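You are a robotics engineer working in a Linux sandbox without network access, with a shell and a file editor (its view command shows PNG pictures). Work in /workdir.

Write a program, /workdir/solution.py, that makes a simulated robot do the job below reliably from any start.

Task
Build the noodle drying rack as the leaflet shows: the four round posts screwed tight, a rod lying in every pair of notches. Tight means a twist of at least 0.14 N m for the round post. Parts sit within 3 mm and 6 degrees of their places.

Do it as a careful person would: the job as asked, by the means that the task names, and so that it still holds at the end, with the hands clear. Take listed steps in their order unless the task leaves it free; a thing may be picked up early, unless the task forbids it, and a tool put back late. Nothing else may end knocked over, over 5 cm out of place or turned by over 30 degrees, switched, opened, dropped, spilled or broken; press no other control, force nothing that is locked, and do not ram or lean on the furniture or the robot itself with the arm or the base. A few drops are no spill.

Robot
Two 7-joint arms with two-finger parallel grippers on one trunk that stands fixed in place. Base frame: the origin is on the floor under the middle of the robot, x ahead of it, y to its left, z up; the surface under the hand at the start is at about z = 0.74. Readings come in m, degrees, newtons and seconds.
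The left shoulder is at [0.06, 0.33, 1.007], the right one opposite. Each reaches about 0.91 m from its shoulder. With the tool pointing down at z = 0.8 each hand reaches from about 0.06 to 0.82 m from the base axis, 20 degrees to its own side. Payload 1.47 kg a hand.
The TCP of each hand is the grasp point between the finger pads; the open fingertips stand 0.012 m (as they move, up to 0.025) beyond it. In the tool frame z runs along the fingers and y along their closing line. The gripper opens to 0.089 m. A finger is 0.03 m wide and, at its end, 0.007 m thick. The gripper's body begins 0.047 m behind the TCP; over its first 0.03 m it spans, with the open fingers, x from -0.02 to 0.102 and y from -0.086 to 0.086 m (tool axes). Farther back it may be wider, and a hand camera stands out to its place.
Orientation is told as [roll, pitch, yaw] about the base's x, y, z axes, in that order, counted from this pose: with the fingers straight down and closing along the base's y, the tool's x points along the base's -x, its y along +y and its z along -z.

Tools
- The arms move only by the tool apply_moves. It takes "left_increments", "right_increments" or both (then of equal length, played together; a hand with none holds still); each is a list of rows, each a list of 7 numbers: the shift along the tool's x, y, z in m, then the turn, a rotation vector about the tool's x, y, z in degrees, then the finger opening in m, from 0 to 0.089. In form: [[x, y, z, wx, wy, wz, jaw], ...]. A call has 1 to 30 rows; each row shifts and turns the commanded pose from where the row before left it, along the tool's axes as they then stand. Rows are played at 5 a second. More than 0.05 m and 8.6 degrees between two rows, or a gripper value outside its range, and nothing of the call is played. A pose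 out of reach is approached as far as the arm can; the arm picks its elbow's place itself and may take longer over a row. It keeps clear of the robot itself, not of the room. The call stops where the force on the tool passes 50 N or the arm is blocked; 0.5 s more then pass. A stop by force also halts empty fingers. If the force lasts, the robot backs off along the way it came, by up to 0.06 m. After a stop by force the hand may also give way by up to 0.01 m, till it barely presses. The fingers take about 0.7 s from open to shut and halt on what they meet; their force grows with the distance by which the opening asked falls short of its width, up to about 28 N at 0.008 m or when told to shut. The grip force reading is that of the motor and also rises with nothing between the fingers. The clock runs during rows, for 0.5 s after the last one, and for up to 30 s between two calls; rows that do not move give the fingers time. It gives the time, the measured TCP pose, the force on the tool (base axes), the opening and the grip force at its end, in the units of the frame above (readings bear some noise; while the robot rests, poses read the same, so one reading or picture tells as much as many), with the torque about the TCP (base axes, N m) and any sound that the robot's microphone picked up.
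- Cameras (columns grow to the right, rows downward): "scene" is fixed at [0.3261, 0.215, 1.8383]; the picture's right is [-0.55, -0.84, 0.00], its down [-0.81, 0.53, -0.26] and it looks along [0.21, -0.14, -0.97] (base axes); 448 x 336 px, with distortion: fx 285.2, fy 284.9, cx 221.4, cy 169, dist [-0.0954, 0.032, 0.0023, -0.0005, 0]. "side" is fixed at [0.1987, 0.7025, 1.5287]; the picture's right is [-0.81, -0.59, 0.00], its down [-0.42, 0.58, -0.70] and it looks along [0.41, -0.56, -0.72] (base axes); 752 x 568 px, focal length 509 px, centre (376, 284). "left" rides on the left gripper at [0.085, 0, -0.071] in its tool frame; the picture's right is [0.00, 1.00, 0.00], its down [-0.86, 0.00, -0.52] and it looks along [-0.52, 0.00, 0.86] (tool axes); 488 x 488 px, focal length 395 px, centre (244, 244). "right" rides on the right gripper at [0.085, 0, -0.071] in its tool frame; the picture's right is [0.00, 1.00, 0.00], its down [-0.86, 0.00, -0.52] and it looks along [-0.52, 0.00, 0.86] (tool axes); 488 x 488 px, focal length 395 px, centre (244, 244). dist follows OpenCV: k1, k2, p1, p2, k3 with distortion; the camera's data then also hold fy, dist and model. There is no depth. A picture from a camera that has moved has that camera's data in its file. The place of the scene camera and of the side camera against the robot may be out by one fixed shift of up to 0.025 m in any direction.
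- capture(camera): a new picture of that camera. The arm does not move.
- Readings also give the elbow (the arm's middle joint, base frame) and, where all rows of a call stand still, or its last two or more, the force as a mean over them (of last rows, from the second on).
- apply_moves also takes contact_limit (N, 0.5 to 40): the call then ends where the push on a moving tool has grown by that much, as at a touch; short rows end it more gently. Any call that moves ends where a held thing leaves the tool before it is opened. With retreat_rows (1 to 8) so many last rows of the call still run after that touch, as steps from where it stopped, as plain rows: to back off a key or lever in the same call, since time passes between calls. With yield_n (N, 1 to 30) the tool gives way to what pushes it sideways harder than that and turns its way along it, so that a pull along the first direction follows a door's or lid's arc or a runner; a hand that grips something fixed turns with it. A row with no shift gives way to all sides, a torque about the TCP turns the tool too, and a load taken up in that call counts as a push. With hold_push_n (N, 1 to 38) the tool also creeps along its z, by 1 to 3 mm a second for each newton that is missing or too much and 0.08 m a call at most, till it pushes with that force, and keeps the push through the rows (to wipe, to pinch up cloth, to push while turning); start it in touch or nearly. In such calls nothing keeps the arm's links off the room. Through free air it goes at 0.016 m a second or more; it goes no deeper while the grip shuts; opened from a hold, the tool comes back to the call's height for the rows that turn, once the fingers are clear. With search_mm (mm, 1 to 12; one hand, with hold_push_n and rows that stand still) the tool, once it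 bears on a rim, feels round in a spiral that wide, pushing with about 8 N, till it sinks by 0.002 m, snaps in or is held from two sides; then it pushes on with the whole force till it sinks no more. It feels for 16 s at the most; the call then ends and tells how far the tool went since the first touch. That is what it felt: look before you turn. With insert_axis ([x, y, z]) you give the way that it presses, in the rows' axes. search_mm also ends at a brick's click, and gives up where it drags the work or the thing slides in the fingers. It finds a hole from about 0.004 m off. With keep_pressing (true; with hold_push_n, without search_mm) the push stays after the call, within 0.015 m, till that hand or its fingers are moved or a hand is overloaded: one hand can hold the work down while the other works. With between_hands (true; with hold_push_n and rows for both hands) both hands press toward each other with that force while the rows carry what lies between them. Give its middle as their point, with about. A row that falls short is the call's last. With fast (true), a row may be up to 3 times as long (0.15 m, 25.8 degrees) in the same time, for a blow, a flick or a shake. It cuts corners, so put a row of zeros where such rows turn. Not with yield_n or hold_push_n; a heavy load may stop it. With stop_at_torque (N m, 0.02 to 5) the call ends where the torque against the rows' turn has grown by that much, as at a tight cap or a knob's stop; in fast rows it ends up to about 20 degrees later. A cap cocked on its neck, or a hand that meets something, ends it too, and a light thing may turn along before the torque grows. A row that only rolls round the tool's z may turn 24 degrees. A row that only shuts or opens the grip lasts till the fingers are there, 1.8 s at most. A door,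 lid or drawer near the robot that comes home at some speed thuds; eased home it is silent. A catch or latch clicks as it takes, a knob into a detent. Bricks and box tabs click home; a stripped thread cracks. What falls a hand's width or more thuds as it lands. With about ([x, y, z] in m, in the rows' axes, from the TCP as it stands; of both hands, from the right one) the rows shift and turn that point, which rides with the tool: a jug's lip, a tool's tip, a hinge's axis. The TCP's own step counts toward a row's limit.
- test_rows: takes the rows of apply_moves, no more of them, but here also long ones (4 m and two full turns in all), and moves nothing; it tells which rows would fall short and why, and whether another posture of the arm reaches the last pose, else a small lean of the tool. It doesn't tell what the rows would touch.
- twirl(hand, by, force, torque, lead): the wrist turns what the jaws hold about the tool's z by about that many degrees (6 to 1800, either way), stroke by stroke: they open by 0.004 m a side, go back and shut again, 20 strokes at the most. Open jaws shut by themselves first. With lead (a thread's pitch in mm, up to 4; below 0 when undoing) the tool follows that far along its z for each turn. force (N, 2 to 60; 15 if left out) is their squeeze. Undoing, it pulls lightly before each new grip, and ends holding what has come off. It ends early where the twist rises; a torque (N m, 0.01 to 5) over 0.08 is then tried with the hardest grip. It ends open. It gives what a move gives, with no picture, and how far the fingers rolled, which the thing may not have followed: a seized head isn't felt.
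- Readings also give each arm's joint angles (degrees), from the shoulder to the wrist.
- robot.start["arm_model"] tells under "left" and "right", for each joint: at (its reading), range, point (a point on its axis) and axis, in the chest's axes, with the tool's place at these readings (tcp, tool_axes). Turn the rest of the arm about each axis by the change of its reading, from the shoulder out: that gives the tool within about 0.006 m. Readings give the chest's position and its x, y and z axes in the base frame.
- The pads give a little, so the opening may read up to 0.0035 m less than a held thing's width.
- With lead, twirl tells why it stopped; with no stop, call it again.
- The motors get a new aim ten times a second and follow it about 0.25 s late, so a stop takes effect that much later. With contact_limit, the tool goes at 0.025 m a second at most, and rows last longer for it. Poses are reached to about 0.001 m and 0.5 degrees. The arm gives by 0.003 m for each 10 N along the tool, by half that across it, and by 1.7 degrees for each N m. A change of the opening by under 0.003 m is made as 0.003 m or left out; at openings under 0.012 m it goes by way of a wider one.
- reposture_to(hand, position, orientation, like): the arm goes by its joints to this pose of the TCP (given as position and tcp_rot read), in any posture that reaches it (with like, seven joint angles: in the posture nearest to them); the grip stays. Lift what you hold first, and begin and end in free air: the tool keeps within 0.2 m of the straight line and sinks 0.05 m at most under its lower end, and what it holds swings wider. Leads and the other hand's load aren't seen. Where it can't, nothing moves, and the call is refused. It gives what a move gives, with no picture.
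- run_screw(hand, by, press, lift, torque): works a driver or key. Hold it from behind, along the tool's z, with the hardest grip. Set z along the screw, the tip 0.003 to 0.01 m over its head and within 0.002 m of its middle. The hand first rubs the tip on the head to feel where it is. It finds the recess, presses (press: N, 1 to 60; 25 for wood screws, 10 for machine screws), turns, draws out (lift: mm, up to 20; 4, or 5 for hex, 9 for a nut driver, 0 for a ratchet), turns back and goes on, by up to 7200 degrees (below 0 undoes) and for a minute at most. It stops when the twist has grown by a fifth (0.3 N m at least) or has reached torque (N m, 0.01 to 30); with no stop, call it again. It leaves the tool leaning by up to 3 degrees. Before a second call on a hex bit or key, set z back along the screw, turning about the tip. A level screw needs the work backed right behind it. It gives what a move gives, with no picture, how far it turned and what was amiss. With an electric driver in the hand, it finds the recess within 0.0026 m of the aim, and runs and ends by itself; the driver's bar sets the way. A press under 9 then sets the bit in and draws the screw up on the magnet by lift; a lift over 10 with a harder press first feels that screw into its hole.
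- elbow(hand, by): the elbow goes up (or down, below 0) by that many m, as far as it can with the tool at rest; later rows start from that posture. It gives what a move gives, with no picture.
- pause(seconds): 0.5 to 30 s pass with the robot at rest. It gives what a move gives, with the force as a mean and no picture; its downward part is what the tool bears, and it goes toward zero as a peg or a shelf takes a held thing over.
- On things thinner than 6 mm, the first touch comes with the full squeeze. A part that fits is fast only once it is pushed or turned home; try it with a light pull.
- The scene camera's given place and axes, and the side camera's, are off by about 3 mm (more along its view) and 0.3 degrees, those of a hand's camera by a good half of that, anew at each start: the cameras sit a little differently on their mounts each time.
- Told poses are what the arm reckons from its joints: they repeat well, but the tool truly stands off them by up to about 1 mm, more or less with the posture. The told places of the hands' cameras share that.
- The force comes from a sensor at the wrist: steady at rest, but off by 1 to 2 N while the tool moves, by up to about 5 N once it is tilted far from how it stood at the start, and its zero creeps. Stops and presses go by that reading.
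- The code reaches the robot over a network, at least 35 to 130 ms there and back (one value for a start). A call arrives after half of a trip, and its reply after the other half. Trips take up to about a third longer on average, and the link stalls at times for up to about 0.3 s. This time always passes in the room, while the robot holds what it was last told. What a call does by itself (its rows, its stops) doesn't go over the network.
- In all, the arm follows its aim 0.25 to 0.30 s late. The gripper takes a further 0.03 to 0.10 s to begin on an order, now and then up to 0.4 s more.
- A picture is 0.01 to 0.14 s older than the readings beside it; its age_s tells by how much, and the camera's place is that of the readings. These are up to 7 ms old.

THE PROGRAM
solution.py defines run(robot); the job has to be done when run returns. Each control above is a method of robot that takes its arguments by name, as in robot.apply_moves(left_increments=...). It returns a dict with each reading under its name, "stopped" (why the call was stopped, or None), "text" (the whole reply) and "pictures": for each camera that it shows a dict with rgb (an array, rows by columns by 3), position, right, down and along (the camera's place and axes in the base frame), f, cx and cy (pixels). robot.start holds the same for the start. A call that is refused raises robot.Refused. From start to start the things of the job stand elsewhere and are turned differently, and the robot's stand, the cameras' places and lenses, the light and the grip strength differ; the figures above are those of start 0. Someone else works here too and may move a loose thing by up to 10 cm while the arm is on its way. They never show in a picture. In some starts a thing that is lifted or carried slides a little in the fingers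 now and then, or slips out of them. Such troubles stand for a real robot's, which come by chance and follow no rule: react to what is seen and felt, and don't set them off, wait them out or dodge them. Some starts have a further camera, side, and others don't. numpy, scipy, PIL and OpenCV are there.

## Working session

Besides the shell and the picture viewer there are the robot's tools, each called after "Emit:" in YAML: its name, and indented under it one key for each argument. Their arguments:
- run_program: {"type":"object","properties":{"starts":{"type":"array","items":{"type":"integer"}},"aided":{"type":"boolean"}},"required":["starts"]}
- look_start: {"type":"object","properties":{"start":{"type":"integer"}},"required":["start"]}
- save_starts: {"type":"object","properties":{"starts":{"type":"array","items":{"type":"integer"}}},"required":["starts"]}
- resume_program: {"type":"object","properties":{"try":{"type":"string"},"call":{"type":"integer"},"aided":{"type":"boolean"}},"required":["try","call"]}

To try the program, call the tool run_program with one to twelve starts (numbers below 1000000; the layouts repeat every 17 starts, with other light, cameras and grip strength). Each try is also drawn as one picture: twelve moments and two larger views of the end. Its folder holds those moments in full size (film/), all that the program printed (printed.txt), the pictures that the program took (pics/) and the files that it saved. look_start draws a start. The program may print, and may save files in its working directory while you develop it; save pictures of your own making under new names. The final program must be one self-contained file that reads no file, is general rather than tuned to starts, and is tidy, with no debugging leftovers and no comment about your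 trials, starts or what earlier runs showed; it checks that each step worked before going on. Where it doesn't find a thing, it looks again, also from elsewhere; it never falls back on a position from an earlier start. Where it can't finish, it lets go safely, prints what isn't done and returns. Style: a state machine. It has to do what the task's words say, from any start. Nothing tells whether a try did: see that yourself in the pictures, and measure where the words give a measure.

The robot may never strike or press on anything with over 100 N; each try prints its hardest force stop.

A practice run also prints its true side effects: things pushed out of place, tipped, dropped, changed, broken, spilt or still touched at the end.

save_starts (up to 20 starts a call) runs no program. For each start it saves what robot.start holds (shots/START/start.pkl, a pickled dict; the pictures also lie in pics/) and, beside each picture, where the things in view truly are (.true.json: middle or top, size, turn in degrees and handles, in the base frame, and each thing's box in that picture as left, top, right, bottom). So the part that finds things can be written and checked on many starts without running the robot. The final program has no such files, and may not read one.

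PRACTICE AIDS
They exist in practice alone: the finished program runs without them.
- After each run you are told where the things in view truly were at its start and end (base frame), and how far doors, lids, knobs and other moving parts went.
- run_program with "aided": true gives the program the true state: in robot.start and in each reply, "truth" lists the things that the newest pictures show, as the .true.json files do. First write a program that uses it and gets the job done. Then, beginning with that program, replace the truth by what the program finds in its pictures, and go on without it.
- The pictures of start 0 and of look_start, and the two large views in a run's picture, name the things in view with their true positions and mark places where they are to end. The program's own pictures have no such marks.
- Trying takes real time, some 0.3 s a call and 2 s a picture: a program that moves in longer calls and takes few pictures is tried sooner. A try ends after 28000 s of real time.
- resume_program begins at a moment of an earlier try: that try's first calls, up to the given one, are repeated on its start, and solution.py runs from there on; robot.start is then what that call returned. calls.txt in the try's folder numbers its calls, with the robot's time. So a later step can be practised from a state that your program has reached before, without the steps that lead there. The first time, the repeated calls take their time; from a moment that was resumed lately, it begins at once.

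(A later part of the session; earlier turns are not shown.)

```bash
cd /workdir; cat src/c_vision.py src/c2_search.py
```

```text
# ---------------------------------------------------------------- measuring in pictures

FAINT_EDGE = 0.03       # change of brightness per pixel, as a share of the brightness
GLARE = 245
FIELD_STEP = 1 / 3      # edge fields are kept as whole numbers of this size
TABLE_TONE = np.array([1.255, 1.0, 0.715])
Fit = namedtuple("Fit", "motion score seen mount")


def edge_field(image):
    """Colour gradients as a doubled-angle vector field, so that an edge's sign does not matter."""
    gx, gy = (np.atleast_3d(cv2.Sobel(image, cv2.CV_32F, *order, scale=0.125)) for order in ((1, 0), (0, 1)))
    return np.dstack([(gx * gx - gy * gy).mean(2), (2 * gx * gy).mean(2)])


def material(colour):
    """Which colours are those of plain wood, and which those of the red-brown rails."""
    red, green, blue = np.moveaxis(colour + 1.0, -1, 0)
    warmth, redness = (red - blue) / (red + blue), (red - green) / (red + green)
    warm = (warmth > 0.12) & (redness > 0.24 * warmth)
    return warm & (redness <= 0.56 * warmth), warm & (redness > 0.56 * warmth)


def white_balance(pictures):
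    """Gains that give the table top, the commonest warm colour, its usual tone."""
    colours = np.concatenate([picture["rgb"][:280:4, ::4].reshape(-1, 3) for picture in pictures]) + 1.0
    colours = colours[colours.max(1) < GLARE]
    ratios = colours / colours[:, 1:2]
    warmth = ratios[:, 0] / ratios[:, 2]
    return TABLE_TONE / np.median(ratios[warmth > np.median(warmth) * 0.9], 0)


def true_colour(rgb, balance):
    """The balanced picture; where its red has burnt out, that is restored as for wood."""
    colour = (rgb * balance).astype(np.float32)
    red, green, blue = np.moveaxis(colour, -1, 0)
    as_wood = green * np.minimum((green / (blue + 1.0)) ** 0.55, 1.3)
    colour[..., 0] = np.where(rgb[..., 0] > GLARE, np.maximum(red, as_wood), red)
    return colour


def saturated(squared_contrast, faint=FAINT_EDGE):
    squared_contrast = np.maximum(squared_contrast, 0.0)
    return squared_contrast / (squared_contrast + faint ** 2)


def sampled(image, pixels):
    pixels = pixels.astype(np.float32)
    return cv2.remap(image, pixels[..., 0], pixels[..., 1], cv2.INTER_LINEAR, borderMode=cv2.BORDER_REPLICATE)


class View:
    """A hand camera's picture, with its place and with what the hand itself hides."""

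    def __init__(self, picture, in_hand, camera, mount, balance):
        axes = np.column_stack([picture["right"], picture["down"], picture["along"]])
        self.pose = pose(picture["position"], Rotation.from_matrix(axes).as_matrix()) @ mount
        self.focal, self.centre = picture["f"], np.array([picture["cx"], picture["cy"]]) - 0.5
        self.colour = true_colour(picture["rgb"], balance)
        self.in_hand, self.camera = in_hand, camera
        self.light = cv2.GaussianBlur(self.colour.mean(2), (0, 0), 3) + 20
        fine = cv2.GaussianBlur(cv2.resize(self.colour, None, fx=2, fy=2, interpolation=cv2.INTER_CUBIC), (0, 0), 1.3)
        warmth = (fine[..., 0] - fine[..., 2]) / (fine[..., 0] + fine[..., 2] + 40)     # wood may be as bright as a tray
        field = edge_field(fine) + edge_field(warmth) * cv2.resize(2 * self.light, None, fx=2, fy=2)[..., None] ** 2
        self.field = np.rint(np.clip(4 * field / FIELD_STEP, -32767, 32767)).astype(np.int16)

    def project(self, points):
        local = carried(inverse(self.pose), points)
        return self.centre + self.focal * local[..., :2] / np.maximum(local[..., 2:], 1e-3)

    def covers(self, pixels, border=4):
        return np.all((pixels > border) & (pixels < np.array(self.light.shape[::-1]) - 1 - border), -1)

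    def unhidden(self, points, parts, margin):
        free = np.ones(len(points), bool)
        for part in parts:
            frame = inverse(part.pose)
            free[free] = ~part.shape.hides(carried(frame, self.pose[:3, 3]), carried(frame, points[free]), margin)
        return free

    def silhouette(self, parts):
        """A mask of the pixels that show `parts`, with their rims."""
        mask = np.zeros(self.light.shape, np.uint8)
        for part in parts:
            balls = part.balls()
            depths = carried(inverse(self.pose), balls[:, :3])[:, 2]
            for pixel, radius, depth in zip(self.project(balls[:, :3]), balls[:, 3], depths):
                if depth > 0.05:
                    cv2.circle(mask, np.rint(pixel).astype(int).tolist(), int(self.focal * (radius + 0.002) / depth + 1.5), 1, -1)
        return mask

    def outline(self, parts, others):
        """Visible edge points of `parts` in the room, and the edges' normals in the picture."""
        points, directions = [], []
        for part in parts:
            local, along = part.shape.outline(carried(inverse(part.pose), self.pose[:3, 3]))
            points.append(carried(part.pose, local))
            directions.append(along @ part.pose[:3, :3].T)
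        points, directions = np.concatenate(points), np.concatenate(directions)
        run = self.project(points + 1e-3 * directions) - self.project(points)
        keep = self.covers(self.project(points)) & (length(run) > 0.15)
        keep[keep] = self.unhidden(points[keep], parts, -0.0003)
        keep[keep] = self.unhidden(points[keep], self.in_hand, 0.002)
        keep[keep] = self.unhidden(points[keep], others, 0.0002)
        return points[keep], unit(run[keep]) @ np.array([[0.0, 1.0], [-1.0, 0.0]])

    def contrast(self, pixels, normals, offsets):
        """Squared contrast of edges along `normals`, at `offsets` pixels from `pixels`."""
        field = FIELD_STEP * sampled(self.field, 2 * (pixels[:, None] + offsets[:, None] * normals[:, None]) + 0.5)
        nx, ny = normals.T[..., None]
        return (field[..., 0] * (nx * nx - ny * ny) + field[..., 1] * 2 * nx * ny) / sampled(self.light, pixels[:, None]) ** 2


def small_motion(values, frame):
    """A shift (m) and a turn (degrees) along the axes of `frame` and about its origin."""
    axes, origin = frame[:3, :3], frame[:3, 3]
    spin = turn(axes @ values[3:6])
    return pose(origin - spin @ origin + axes @ values[:3], spin)


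def edge_peaks(contrast, offsets):
    """Strength and exact offset of the local maxima along each row of `contrast`."""
    level = np.sqrt(np.maximum(contrast, 0.0))
    before, after = np.roll(level, 1, 1), np.roll(level, -1, 1)
    is_peak = (level > before) & (level >= after)
    is_peak[:, [0, -1]] = False
    shift = 0.5 * (after - before) / np.maximum(2 * level - before - after, 1e-9)
    return saturated(contrast) * is_peak, offsets + np.clip(shift, -0.5, 0.5) * (offsets[1] - offsets[0])


def best_guess(strength, offsets, slopes):
    """Of many trial motions, in units of the spread, the one that lays the outline on most edges."""
    random = np.random.default_rng(0)
    best = np.zeros(slopes.shape[1])
    rows = np.arange(len(slopes))[::1 + len(slopes) // 300]
    for scale, blur in ((1.0, 1.6), (0.35, 1.0)):
        width = blur / (offsets[1] - offsets[0])
        reach = np.arange(-int(3 * width), int(3 * width) + 1)
        near = np.max([np.roll(strength[rows], k, 1) * np.exp(-0.5 * (k / width) ** 2) for k in reach], 0)
        trials = best + scale * np.vstack([0 * best, random.normal(size=(3000, len(best)))])
        columns = np.rint((trials @ slopes[rows].T - offsets[0]) / (offsets[1] - offsets[0])).astype(int)
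        merit = near[np.arange(len(rows)), np.clip(columns, 0, len(offsets) - 1)].mean(1)
        best = trials[np.argmax(merit - 0.004 * np.sum(trials ** 2, 1))]
    return best


def fit(parts, views, others, frame, spread, within=np.inf, mount_spread=None):
    """The rigid motion of `parts` that best lays their outlines on the edges in `views`.

    `spread` gives the expected shifts and turns along the axes of `frame`; only edges `within` that distance
    of its origin count.  With `mount_spread` the camera's place on the hand is fitted as well.
    """
    spread = np.concatenate([spread, np.zeros(6) if mount_spread is None else mount_spread])
    free = np.flatnonzero(spread)
    state = np.zeros(len(free))

    def motions(values):
        full = np.zeros(12)
        full[free] = values * spread[free]
        return small_motion(full[:6], frame), small_motion(full[6:], np.eye(4))

    def pixels_at(values, view, points):
        motion, mount = motions(values)
        return view.project(carried(view.pose @ inverse(view.pose @ mount) @ motion, points))

    score, seen = 0.0, 0
    for searching in (True, False, False):
        motion = motions(state)[0]
        moved = [Part(part.shape, motion @ part.pose) for part in parts]
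        samples = []
        for view in views:
            points, normals = view.outline(moved, others)
            points = carried(inverse(motion), points)
            close = length(points - frame[:3, 3]) < within
            if close.sum() >= 8:
                points, normals = points[close], normals[close]
                pixels = pixels_at(state, view, points)
                slopes = [np.sum((pixels_at(state + 0.01 * step, view, points) - pixels) * normals, 1) / 0.01
                          for step in np.eye(len(free))]
                samples.append((view, pixels, normals, np.column_stack(slopes)))
        if not samples:
            return Fit(np.eye(4), 0.0, 0, np.eye(4))
        slopes = np.concatenate([sample[3] for sample in samples])
        span = np.clip(np.ceil(2.5 * length(slopes).max()), 6, 60) if searching else 6
        offsets = np.arange(-span, span + 0.1, 0.5)
        strength, place = edge_peaks(np.concatenate([view.contrast(pixels, normals, offsets)
                                                     for view, pixels, normals, _ in samples]), offsets)
        change = best_guess(strength, offsets, slopes) if searching else np.zeros(len(free))
        rows = np.arange(len(slopes))
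        for tolerance in (2.0, 1.5, 1.2, 1.0, 0.8, 0.8):
            support = strength * np.exp(-0.5 * ((place - (slopes @ change)[:, None]) / tolerance) ** 2)
            choice = support.argmax(1)
            weight = support[rows, choice]
            weighted = slopes.T * weight / 1.5 ** 2
            change = np.linalg.solve(weighted @ slopes + np.eye(len(free)), weighted @ place[rows, choice] - state)
        state, score, seen = state + change, weight.mean(), len(rows)
    motion, mount = motions(state)
    return Fit(motion, score, seen, mount)


# ---------------------------------------------------------------- searching the table

CELL = 0.002
FEATURES = ("upright", "wood", "red wood")
EDGE_HEADINGS = range(0, 180, 15)
LYING = np.array([[0.0, 0.0, 1.0], [0.0, -1.0, 0.0], [1.0, 0.0, 0.0]])     # z along the table, x up

# How a part can rest: its axes, the height of its origin over what carries it, and the headings to try.
Rest = namedtuple("Rest", "rotation height headings")
STANDING = {SQUARE_POST: Rest(np.eye(3), TENON, range(0, 90, 10)), ROUND_POST: Rest(np.eye(3), 0.0, [0])}
RESTS = {BASE: [Rest(np.eye(3), BASE_TOP - TABLE, np.arange(0, 180, 1.5))],
         SQUARE_POST: [STANDING[SQUARE_POST], Rest(LYING, 0.011, range(0, 360, 4))],
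         ROUND_POST: [STANDING[ROUND_POST], Rest(LYING, 0.011, range(0, 360, 4))],
         RAIL: [Rest(LYING, 0.0, range(0, 180, 3)), Rest(LYING @ turn(Z, 90), 0.011, range(0, 360, 3)),
                Rest(LYING @ turn(Z, 180), 0.025, range(0, 180, 3))],
         ROD: [Rest(LYING, 0.012, np.arange(0, 180, 1.5))]}


def leaning_rests(shape):
    """The ways in which a part can lie with one end propped up on something."""
    span = np.ptp(shape.balls[:, 2])
    lifts = np.arange(0.018, (0.8 if shape is ROD else 0.6) * span, 0.018)
    for rest, lift in itertools.product(RESTS[shape], [*lifts, *-lifts] if shape in STANDING else lifts):
        if rest is not STANDING.get(shape):
            rotation = turn(Y, np.degrees(np.arcsin(lift / span))) @ rest.rotation
            yield Rest(rotation, -np.min(shape.edges[:, 0] @ rotation[2]), np.arange(0, 360, rest.headings[1]))


def spread_out(items, count):
    return items[np.linspace(0, len(items) - 1, count).astype(int)]


def mean_at(maps, offsets):
    """For every cell, the mean of the maps' values (bytes) at their offsets from that cell, from 0 to 1."""
    total = np.zeros(maps[0].shape, np.uint16)
    rows, columns = total.shape
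    for values, (i, j) in zip(maps, np.rint(offsets[:, :2] / CELL).astype(int)):
        source = values[max(i, 0):rows + min(i, 0), max(j, 0):columns + min(j, 0)]
        total[max(-i, 0):rows - max(i, 0), max(-j, 0):columns - max(j, 0)] += source
    return total / np.float32(255 * len(maps))


class Survey:
    """Several views laid onto level planes, to look for resting parts where none of the `known` ones is."""

    grid = np.dstack(np.meshgrid(np.arange(0.24, 0.96, CELL), np.arange(-0.76, 0.76, CELL), indexing="ij"))

    def __init__(self, views, known=()):
        self.views = views
        self.unexplained = [1 - view.silhouette(known) for view in views]
        self.levels = {}

    def layers(self, height):
        """For each view: the cells it spans, its colours there and where they count."""
        points = np.dstack([self.grid, np.full(self.grid.shape[:2], height)])
        for view, unexplained in zip(self.views, self.unexplained):
            coarse = points[::4, ::4]
            valid = view.covers(view.project(coarse), 6)
            valid[valid] = view.unhidden(coarse[valid], view.in_hand, 0.003)
            if valid.sum() > 20:
                cells = tuple(slice(4 * index.min(), 4 * index.max() + 1) for index in np.nonzero(valid))
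                pixels = view.project(points[cells])
                valid = np.kron(valid, np.ones((4, 4), np.uint8))[cells]
                valid = cv2.erode(valid, np.ones((3, 3))) * view.covers(pixels) * sampled(unexplained, pixels)
                yield view, cells, sampled(cv2.GaussianBlur(view.colour, (0, 0), 0.8), pixels), valid

    def colours(self, height):
        total, count = np.zeros((*self.grid.shape[:2], 3)), np.zeros(self.grid.shape[:2])
        for _, cells, colour, valid in self.layers(height):
            total[cells] += colour * valid[..., None]
            count[cells] += valid
        return total / np.maximum(count, 1)[..., None]

    def evidence(self, level):
        """Maps of how well the views agree, at a height (cm), on each of the FEATURES and EDGE_HEADINGS."""
        if level not in self.levels:
            total, count = np.zeros((*self.grid.shape[:2], 5), np.float32), np.zeros(self.grid.shape[:2], np.float32)
            for view, cells, colour, valid in self.layers(level / 100):
                field = edge_field(colour) / (cv2.GaussianBlur(colour.mean(2), (0, 0), 2)[..., None] + 20) ** 2
                field = unit(field) * saturated(length(field), 1.5 * FAINT_EDGE)[..., None]
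                away = 2 * np.radians(heading(self.grid[cells] - view.pose[:2, 3]))
                upright = field[..., 0] * np.cos(away) - field[..., 1] * np.sin(away)
                total[cells] += np.dstack([upright, *material(colour), field]) * valid[..., None]
                count[cells] += valid
            total /= count[..., None] + 0.3
            maps = {feature: total[..., k] for k, feature in enumerate(FEATURES)}
            maps.update({angle: total[..., 3:] @ toward(-2 * angle)[:2].astype(np.float32) for angle in EDGE_HEADINGS})
            self.levels[level] = {kind: cv2.convertScaleAbs(cv2.GaussianBlur(np.maximum(values, 0.0), (0, 0), 0.7), alpha=255)
                                  for kind, values in maps.items()}
        return self.levels[level]

    def support(self, points, kinds, height):
        """For a part's origin over every cell, the mean evidence at its `points`."""
        maps = [self.evidence(round(100 * (height + point[2])))[kind] for point, kind in zip(points, kinds)]
        return mean_at(maps, points)

    def candidates(self, shape, rest, floor, count, area=True):
        """The likeliest poses of `shape` resting in this way on something at height `floor`, in the cells of `area`."""
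        above = rest.rotation.T @ (3.0 * Z + 0.001 * X)
        points, directions = shape.outline(above)
        keep = ~shape.hides(above, points, -0.0003) & (np.abs(directions @ rest.rotation[2]) < 0.8)
        points, directions = points[keep] @ rest.rotation.T, directions[keep] @ rest.rotation.T
        groups = [np.flatnonzero((np.abs(directions[:, 0]) > 0.7) == lengthwise) for lengthwise in (True, False)]
        chosen = np.concatenate([spread_out(group, size) for group, size in zip(groups, (40, 24))])
        corners = np.array(list(itertools.product((-0.011, 0.011), (-0.011, 0.011), np.arange(0.01, POST, 0.02))))
        inside = spread_out(shape.balls[shape.balls[:, 3] > 0.005, :3], 9) @ rest.rotation.T
        height = floor + rest.height
        best, best_heading = np.zeros((2, *self.grid.shape[:2]), np.float32)
        for angle in rest.headings:
            headings = 15 * (np.rint((heading(directions[chosen]) + angle) / 15).astype(int) % 12)
            total = self.support(points[chosen] @ turn(Z, angle).T, headings, height)
            if rest is STANDING[SQUARE_POST]:
                total = 0.35 * total + self.support(corners @ turn(Z, angle).T, itertools.repeat("upright"), height)
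            total *= self.support(inside @ turn(Z, angle).T, itertools.repeat(FEATURES[1 + (shape is RAIL)]), height)
            best_heading[total > best] = angle
            best = np.maximum(best, total)
        peaks = np.argwhere((best == cv2.dilate(best, np.ones((9, 9)))) & (best > 0.08) & area)
        peaks = peaks[np.argsort(-best[tuple(peaks.T)])[:count]]
        return [Part(shape, pose([*self.grid[i, j], height], turn(Z, best_heading[i, j]) @ rest.rotation))
                for i, j in peaks]


def from_one_camera(part, views):
    """The views of the camera that sees more of the part; the two arms never quite agree."""
    groups = [[view for view in views if view.camera == camera] for camera in ("left", "right")]
    return max(groups, key=lambda group: sum(view.covers(view.project(part.balls()[:, :3])).mean() for view in group))


def has_its_colour(part, score, views, others):
    """Whether the part's place shows the part's colour; the better its outline matched, the less of that is asked."""
    right = []
    for view in views:
        balls = part.balls()[part.shape.balls[:, 3] > 0.005]
        points = balls[:, :3] + balls[:, 3:] * unit(view.pose[:3, 3] - balls[:, :3])
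        points = points[view.covers(view.project(points))]
        points = points[view.unhidden(points, view.in_hand + others, 0.002)]
        if len(points):
            right.extend(material(sampled(view.colour, view.project(points)[None])[0])[part.shape is RAIL])
    return np.mean(right or [0]) > np.interp(score, (0.5, 0.65, 0.8), (0.6, 0.25, -0.05))


def lowest(part):
    return np.min(part.balls() @ (0, 0, 1, -1))


def overlap(a, b):
    """How deep two parts reach into each other (below zero: the gap between them)."""
    first, second = a.balls(), b.balls()
    depth = (first[:, 3:] + second[:, 3] - length(first[:, None, :3] - second[:, :3])).max()
    return depth - np.clip(depth, 0.0, 0.009) if {a.shape, b.shape} == {ROD, RAIL} else depth      # a rod fits between teeth
```

```bash
cd /workdir; cat src/e_scene.py
```

```text
# ---------------------------------------------------------------- what is where

STOCK = {RAIL: 4, ROD: 8, ROUND_POST: 4, SQUARE_POST: 4}
SURE_FIT, GOOD_FIT, FAIR_FIT = 0.58, 0.45, 0.35
THREAD, PITCH = 0.0042, 0.001       # a round post slides onto its stud up to THREAD above its seat
TOLERANCE = {SQUARE_POST: 0.0027, ROUND_POST: 0.0021, RAIL: 0.0022, ROD: 0.0018}
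MAX_CORRECTIONS = 4


class Slot:
    """A place on the rack; `entry` is how far above it a part first meets what holds it."""

    def __init__(self, step, shape, place, entry, supports=()):
        self.step, self.shape, self.place, self.entry, self.supports = step, shape, place, entry, supports
        self.part, self.tight = None, False
        self.correction = None      # the shift that the part needs although it sits on its supports
        self.attempts, self.corrections = 0, 0

    def fill(self, part):
        self.part, self.tight, self.correction = part, False, None

    def ask_for(self, correction):
        self.correction = correction if self.corrections < MAX_CORRECTIONS else None

    @property
    def done(self):
        return self.part is not None and self.correction is None and (self.tight or self.shape is not ROUND_POST)

    def __str__(self):
        return f"step {self.step}, {self.shape.name} at {np.round(self.place[:3, 3], 3).tolist()} on the base"


def rack_slots():
    """The places of all parts, by the steps of the leaflet (step 1 is the base itself)."""
    slots, holders = [], [[]] * 4
    for step, shape, level in ((2, SQUARE_POST, 0.0), (5, ROUND_POST, POST + RAIL_BODY)):
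        into, onto = (TENON, STUD) if shape is SQUARE_POST else (STUD - RAIL_BODY, PIN)
        posts = [Slot(step, shape, pose((x, y, level)), into, below) for (x, y), below in zip(HOLES, holders)]
        rails = [Slot(step + 1, RAIL, pose((pair[0].place[0, 3], 0.0, level + POST), turn(Z, 90) @ LYING), onto, pair)
                 for pair in (posts[:2], posts[2:])]
        rods = [Slot(step + 2, ROD, pose((0.0, y, level + POST + RAIL_BODY + ROD_RADIUS), LYING), 0.009, rails)
                for y in NOTCHES]
        slots, holders = slots + posts + rails + rods, [[post] for post in posts]
    return slots


class Ground:
    """Heights of the table, the trays and other things, taken from their colours."""

    def __init__(self, views, base, parts):
        parts = [part for part in parts if lowest(part) > (TABLE + TRAY) / 2]
        colour = Survey(views, parts).colours((TABLE + TRAY) / 2)
        wooden = np.logical_or(*material(colour)).astype(np.uint8)
        edge = int(np.median(np.argmax(cv2.erode(wooden, np.ones((9, 1))), 0))) - 4
        self.edge = Survey.grid[max(edge, 0), 0, 0]
        on_base = outside_base(base.pose, np.dstack([Survey.grid, wooden])) < 0.006
        other = ((wooden == 0) & ~on_base & (Survey.grid[..., 0] > self.edge + 0.004)).astype(np.uint8)
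        other = cv2.morphologyEx(other, cv2.MORPH_CLOSE, np.ones((3, 3)))
        bulky = cv2.morphologyEx(other, cv2.MORPH_OPEN, np.ones((21, 21)))
        labels, trays = cv2.connectedComponents(bulky)[1], np.zeros_like(other)
        under_parts = [labels[self.cells(part.middle)] for part in parts]
        for label in {label for label in under_parts if label and under_parts.count(label) > 2}:
            corners = cv2.boxPoints(cv2.minAreaRect(cv2.findNonZero((labels == label).astype(np.uint8))))
            cv2.fillConvexPoly(trays, np.rint(corners).astype(np.int32), 1)
        elsewhere = 1 - cv2.dilate(trays, np.ones((9, 9)))
        things = cv2.dilate(bulky * elsewhere, np.ones((31, 31))) * other * elsewhere
        things = cv2.morphologyEx(things, cv2.MORPH_CLOSE, np.ones((61, 61)))       # closed over wood-coloured print
        depth = cv2.distanceTransform(things, cv2.DIST_L2, 3) * CELL
        self.heights = np.where(trays, TRAY, TABLE + things * np.minimum(0.02 + 1.5 * depth, 0.2)).astype(np.float32)
        self.room = cv2.distanceTransform((self.heights < TABLE + 0.001).astype(np.uint8), cv2.DIST_L2, 3) * CELL
        self.heights = cv2.dilate(self.heights, np.ones((3, 3)))

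    @staticmethod
    def cells(points):
        index = np.rint((np.asarray(points)[..., :2] - Survey.grid[0, 0]) / CELL).astype(int)
        return tuple(np.moveaxis(np.clip(index, 0, np.array(Survey.grid.shape[:2]) - 1), -1, 0))


def rail_roll(rail):
    return angle_between(rail[:3, 0], Z)


def outside_base(base, points):
    """How far points lie outside the outline of the base at pose `base`."""
    return np.max(np.abs(carried(inverse(base), points)[..., :2]) - BASE_HALF, -1)


class Scene:
    """The base, the parts on it and the loose ones, kept up to date from pictures."""

    def __init__(self):
        self.base, self.ground = None, None
        self.slots, self.loose = rack_slots(), []
        self.holders = np.zeros((0, 4))      # cups, pegs and cradles on the trays, as balls
        self.mirages = []                    # matches that a closer look did not bear out
        self.snags = []                      # tool poses at which a move was stopped
        self.shut_in = None                  # the loose part for whose sake rods are taken out of the rack

    def rack(self):
        return [self.base] + [slot.part for slot in self.slots if slot.part]

    def others(self, *parts):
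        return [part for part in self.rack() + self.loose if part not in parts]

    def missing(self, shape):
        return STOCK[shape] - sum(part.shape is shape for part in self.others())

    def supplier(self, arms, shape):
        """The arm that has the loose parts of this shape at hand."""
        stock = [part.middle for part in self.loose if part.shape is shape] or [self.base.middle]
        return min(arms, key=lambda arm: length(arm.shoulder - np.mean(stock, 0)))

    def height(self, points):
        on_base = outside_base(self.base.pose, points) < 0.003
        return np.maximum(self.ground.heights[Ground.cells(points)], BASE_TOP * on_base)

    def forget(self, part):
        self.loose = [other for other in self.loose if other is not part]
        for slot in self.slots:
            if slot.part is part:
                slot.fill(None)

    def obstacles(self, *but):
        return np.vstack([self.holders] + [part.balls() for part in self.others(self.base, *but)])

    def open_space(self, *but):
        """For every cell of the ground, how far around it is level and bare."""
        heights = self.height(np.dstack([Survey.grid, self.ground.heights])).astype(np.float32)
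        bare = (cv2.morphologyEx(heights, cv2.MORPH_GRADIENT, np.ones((3, 3))) < 0.002) & (heights < BASE_TOP + 0.001)
        bare &= Survey.grid[..., 0] > self.ground.edge
        bare[Ground.cells(self.obstacles(*but))] = False
        return cv2.distanceTransform(bare.astype(np.uint8), cv2.DIST_L2, 3) * CELL

    def headroom(self, tool, opening):
        """How far the hand stays above the ground."""
        corners = carried(tool, hand_corners(opening))
        return np.min(corners[:, 2] - self.height(corners))

    def clearance(self, arm, tool, opening, obstacles, load=None):
        """The smallest gap between the arm, with what it holds, and everything else; the ground may come closer."""
        gap = min(hand_gap(hand_boxes(opening), tool, obstacles), arm.forearm_gap(tool, obstacles),
                  self.headroom(tool, opening) + 0.003)
        return min(gap, self.part_clearance(Part(load.shape, tool @ load.pose), obstacles)) if load else gap

    def part_clearance(self, part, obstacles, sagging=False):
        """The smallest gap around a held part; if `sagging`, also when it slides down and tips in the fingers."""
        balls = part.balls()[::2]
        sag = sagging * (0.014 + 0.5 * length(balls[:, :2] - part.middle[:2]))
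        offsets = balls[:, None, :3] - obstacles[:, :3]
        offsets[..., 2] -= np.clip(offsets[..., 2], 0.0, sag[:, None])
        gaps = length(offsets) - balls[:, 3:] - obstacles[:, 3]
        return min(gaps.min(initial=1.0), np.min(balls[:, 2] - balls[:, 3] - sag - self.height(balls[:, :3])))

    def misgiving(self, tools):
        """A cost for tool poses like those at which a move was stopped."""
        return sum(3.0 * (length((tools - snag)[..., :2, 3]) < 0.02) * (likeness(tools, snag) > 2.95) for snag in self.snags)

    def target(self, slot):
        """Where the slot's part belongs, going by the parts that carry it."""
        place = self.base.pose @ slot.place
        supports = [support.part for support in slot.supports if support.part]
        if not supports:
            return place
        if slot.shape is ROD:
            points = [min(carried(rail.pose, [(RAIL_BODY, 0, notch) for notch in NOTCHES]),
                          key=lambda point: length(point - place[:3, 3])) for rail in supports]
        else:
            points = [carried(post.pose, (0, 0, POST + 0.02)) for post in supports]
        shift = (np.mean(points, 0) - place[:3, 3]) * (1, 1, 0)
        if slot.shape is ROD:
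            shift -= place[:3, 2] * (shift @ place[:3, 2])
        if len(points) == 2:
            place = turned(place, place[:3, 3], Z, wrapped(heading(points[1] - points[0]) - heading(place[:3, 2]), 180))
        return shifted(place, shift)

    def offset(self, slot, part):
        return part.middle - Part(slot.shape, self.base.pose @ slot.place).middle

    def misplacement(self, slot, part):
        """How far the part is from the slot's place; infinite unless it sits on the slot's supports."""
        offset, axis = self.offset(slot, part), (self.base.pose @ slot.place)[:3, 2]
        if slot.shape in STANDING:      # a post cannot sink below its seat
            seated = offset[2] < 0.004 + THREAD * (slot.shape is ROUND_POST)
        else:                           # both ends have to be in line with their notches or pins
            reach, play, rise = (0.125, 0.0055, 0.007) if slot.shape is ROD else (0.085, 0.009, 0.004)
            aside = np.abs(np.array([offset, reach * part.pose[:3, 2]]) @ np.cross(Z, axis)).sum()
            seated = aside < play and abs(offset[2]) < rise and (slot.shape is ROD or rail_roll(part.pose) < 5.0)
        level = abs(wrapped(angle_between(part.pose[:3, 2], axis), 180)) < 5.0
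        return length(offset[:2]) if seated and level and length(offset[:2]) < 0.011 else np.inf

    def way_home(self, slot):
        """The level shift that brings the slot's part to its place; a rod can only go lengthwise."""
        way, axis = -self.offset(slot, slot.part) * (1, 1, 0), (self.base.pose @ slot.place)[:3, 2]
        return axis * (way @ axis) if slot.shape is ROD else way

    def measure(self, part, views, shift, spin):
        """Where a resting part is in a close look, if it is near where it was thought to be; else None."""
        spread, others = [shift, shift, 0.0007, 0.4, 0.4, spin], self.others(part)
        found = fit([part], views, others, pose(part.middle), spread)
        result = Part(part.shape, found.motion @ part.pose)
        if found.score < FAIR_FIT or not has_its_colour(result, found.score, views, others):
            return None
        for step in (-0.034, -0.017, 0.017, 0.034) if part.shape is RAIL else ():      # its teeth repeat
            rival = Part(RAIL, result.pose @ pose(step * Z))
            if fit([rival], views, others, pose(rival.middle), spread).score > found.score + 0.04:
                return None
        return result.pose

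    def locate(self, part, views, shift, tilt, least=GOOD_FIT):
        """Fits a part's pose, searching on where the match is a poor one; returns the score, or 0 if not found."""
        roll = 0.0 if part.shape in (ROUND_POST, ROD) else tilt
        vaguest = [0.002, 0.002, 0.0005, 0, 0, 12.0] if part.shape is SQUARE_POST else [0.0005, 0.0005, 0.008, 0, 0, 0]
        best, views = Fit(np.eye(4), 0.0, 0, None), from_one_camera(part, views)
        for stage, spread in enumerate(([shift] * 3 + [tilt, tilt, roll], vaguest,
                                        [1.5 * shift] * 3 + [3 * tilt, 3 * tilt, 6 * roll], [0.001] * 3 + [1.0, 1.0, roll])):
            if stage == 0 or stage == 1 and part.shape is ROD or 0.2 < best.score < 0.66:
                trial = Part(part.shape, best.motion @ part.pose)
                found = fit([trial], views, self.others(part), pose(trial.middle, trial.pose[:3, :3]), spread)
                if found.score > best.score and found.seen > 30:
                    best = found._replace(motion=found.motion @ best.motion)
        moved = Part(part.shape, best.motion @ part.pose)
        if best.score < least or lowest(moved) < TABLE - 0.004:
            return 0.0
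        if not has_its_colour(moved, best.score, views, self.others(part)):
            return 0.0
        part.pose = moved.pose
        return best.score

    def sight_rack(self, views, focus, shift=0.002, spin=0.7, within=np.inf):
        """The motion from where the rack is believed to stand to where these views show it; None if they do not."""
        found = fit(self.rack(), views, self.loose, pose(focus), [shift, shift, 0.0005, 0.0, 0.0, spin], within)
        return found.motion if found.score > FAIR_FIT else None

    def refit_rack(self, views, shift=0.002, spin=0.7):
        """Measures anew where the base stands, with everything on it; tells whether it was seen."""
        motion = self.sight_rack(views, self.base.middle, shift, spin)
        if motion is not None:
            self.move_rack(shifted(motion, (BASE_TOP - (motion @ self.base.pose)[2, 3]) * Z))
        return motion is not None

    def move_rack(self, motion):
        riders = [part for part in self.loose if outside_base(self.base.pose, part.middle) < 0.0]
        for part in self.rack() + riders:
            part.pose = motion @ part.pose

    def find_base(self, views):
        """Looks for the base all over the table; what stands on it goes along."""
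        best = Fit(None, FAIR_FIT, 0, None)
        for guess in Survey(views).candidates(BASE, RESTS[BASE][0], TABLE, 6):
            found = fit([guess], views, [], guess.pose, [0.004, 0.004, 0.0, 0.0, 0.0, 1.5])
            if found.score > best.score:
                best = found._replace(motion=found.motion @ guess.pose)
        if best.motion is None:
            return False
        self.base = self.base or Part(BASE, best.motion)
        flip = pose(rotation=turn(Z, 180 * (best.motion[:3, 0] @ self.base.pose[:3, 0] < 0)))
        self.move_rack(best.motion @ flip @ inverse(self.base.pose))
        return True

    def is_borne(self, part):
        """Whether the part rests low down, on the base or on other parts, and reaches into nothing."""
        balls, contact = part.balls(), max(overlap(part, other) for other in self.others(part))
        outside = outside_base(self.base.pose, balls[:, :3])
        if np.any((outside < -0.004) & (balls[:, 2] < BASE_TOP - 0.008 * (part.shape is SQUARE_POST))):
            return False
        if contact > 0.005 or self.ground and np.mean(self.ground.heights[Ground.cells(balls)] > TRAY + 0.005) > 0.2:
            return False
        return lowest(part) < (BASE_TOP + 0.006 if outside.min() < 0.0 else TRAY + 0.016) or contact > -0.005

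    def find_loose(self, views, shape, floors, rests, tries):
        """Matches for the missing parts of one shape, each with its score."""
        survey, matches = Survey(views, self.others(self.base)), []
        area = self.ground is None or self.ground.heights < TRAY + 0.005
        for floor, rest in itertools.product(floors, rests):
            for guess in survey.candidates(shape, rest, floor, tries * (1 + self.missing(shape)), area):
                contact = max(overlap(guess, other) for other in self.others())
                if floor <= BASE_TOP or contact > -0.008:
                    score = self.locate(guess, views, 0.003, 1.5)
                    if score and self.is_borne(guess):
                        matches.append((score, guess))
        return matches

    def doubt(self, part):
        """How much less a match counts where there was a false one before, or along the base's rim, which looks alike."""
        along_rim = np.median(np.abs(outside_base(self.base.pose, part.balls()[:, :3]))) < 0.016
        return 0.1 * (along_rim + sum(length(part.middle - mirage.middle) < 0.008 for mirage in self.mirages))

    def admit(self, matches, least):
        """Takes the best matches for real parts, as long as some are missing and there is room for them."""
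        for score, part in sorted(((score - self.doubt(part), part) for score, part in matches), key=lambda match: -match[0]):
            vacant = part not in self.loose and all(overlap(part, other) < 0.005 for other in self.others())
            if score > least and self.missing(part.shape) > 0 and vacant:
                self.loose.append(part)

    def take_stock(self, views):
        """Keeps the loose parts that are still in place and looks for the others, in likely places first."""
        matches = [(self.locate(part, views, 0.002, 1.0, FAIR_FIT + 0.04), part) for part in self.loose]
        self.loose = [part for score, part in matches if score and not self.is_astray(part)]
        self.admit(matches, SURE_FIT)
        for slot in self.slots:         # a part may have dropped right into its place
            supported = all(support.part for support in slot.supports)
            if not slot.part and supported and self.missing(slot.shape) > 0 and not self.occupants(slot):
                part = Part(slot.shape, self.target(slot))
                if self.locate(part, views, 0.0015, 0.7, GOOD_FIT + 0.05) and np.isfinite(self.misplacement(slot, part)):
                    slot.fill(part)
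        on_rack = sorted({BASE_TOP + slot.place[2, 3] + 0.022 for slot in self.slots if slot.part and slot.shape is RAIL})
        stages = (([TRAY - 0.001], lambda shape: RESTS[shape][:1], 3),
                  ([TRAY - 0.004, BASE_TOP] + on_rack, RESTS.get, 3),
                  ([TRAY - 0.003, BASE_TOP], leaning_rests, 1))
        for (floors, rests, tries), shape in itertools.product(stages, STOCK):
            if self.missing(shape) > 0:
                matches += self.find_loose(views, shape, floors, rests(shape), tries)
                self.admit(matches, SURE_FIT)
        self.admit(matches, GOOD_FIT)

    def covered(self, slot):
        """Whether other parts of the rack rest on the slot's part or hide it."""
        return any(slot in other.supports or other.shape is slot.shape is ROD and other.step > slot.step
                   for other in self.slots if other.part)

    def frames_at_rest(self):
        """Whether no frame is due to be shifted and no screwing is under way; either makes the rods creep."""
        return (all(slot.correction is None for slot in self.slots if slot.shape is not ROD)
                and len({slot.done for slot in self.slots if slot.shape is ROUND_POST}) == 1)

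    def review(self, views):
        """Measures the topmost parts of the rack and notes which of them are gone, unseated or shifted."""
        for slot in reversed(self.slots):
            if not slot.part or self.covered(slot):
                continue
            part, slot.correction = slot.part, None
            if not self.locate(part, views, 0.0015, 0.7, FAIR_FIT):
                print(f"{slot}: not seen there")
                slot.fill(None)
                continue
            error = self.misplacement(slot, part)
            if np.isinf(error):
                if not slot.tight:
                    print(f"{slot}: not seated")
                    slot.fill(None)
                    self.loose.append(part)
            elif slot.shape is ROD:     # its height is hard to see, and it follows the frames when they are set right
                part.pose = shifted(self.target(slot), -self.way_home(slot))
                if error > TOLERANCE[ROD] and length(self.way_home(slot)) > 0.001 and self.frames_at_rest():
                    slot.ask_for(self.way_home(slot))
            elif error > TOLERANCE[slot.shape]:
                slot.ask_for(self.way_home(slot))
            elif slot.shape in STANDING:
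                part.pose = shifted(self.base.pose @ slot.place, THREAD * (slot.shape is ROUND_POST and not slot.tight) * Z)

    def occupants(self, slot):
        """The loose parts that lie where the slot's part belongs, or that it would shut in again."""
        return [part for part in self.loose if overlap(part, Part(slot.shape, self.target(slot))) > -0.002
                or slot.shape is ROD and part is self.shut_in]

    def free_rods(self):
        """The rods in the rack that can be lifted straight out of it."""
        top = max((slot.step for slot in self.slots if slot.part and slot.shape is RAIL), default=0)
        return [slot.part for slot in self.slots if slot.part and slot.shape is ROD and slot.step > top]

    def is_astray(self, part):
        """Whether the loose part lies off the trays or by the base, where the growing rack may shut it in."""
        return abs(self.height(part.middle) - TRAY) > 0.002 or outside_base(self.base.pose, part.balls()[:, :3]).min() < 0.02

    def note_holders(self):
        """Remembers the cups, pegs and cradles that the parts rest in at the start."""
        for part in self.loose:
            if part.shape in (SQUARE_POST, ROUND_POST) and part.pose[2, 2] > 0.98:
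                radius = 0.013 if part.shape is SQUARE_POST else 0.005
                self.holders = np.vstack([self.holders, [*part.pose[:2, 3], TRAY + 0.004, radius]])
            elif part.shape is ROD and part.pose[2, 3] > TRAY + 0.011:
                cradles = carried(part.pose, [(0, 0, -0.11), (0, 0, 0.11)]) - 0.008 * Z
                self.holders = np.vstack([self.holders, np.column_stack([cradles, (0.011, 0.011)])])
```

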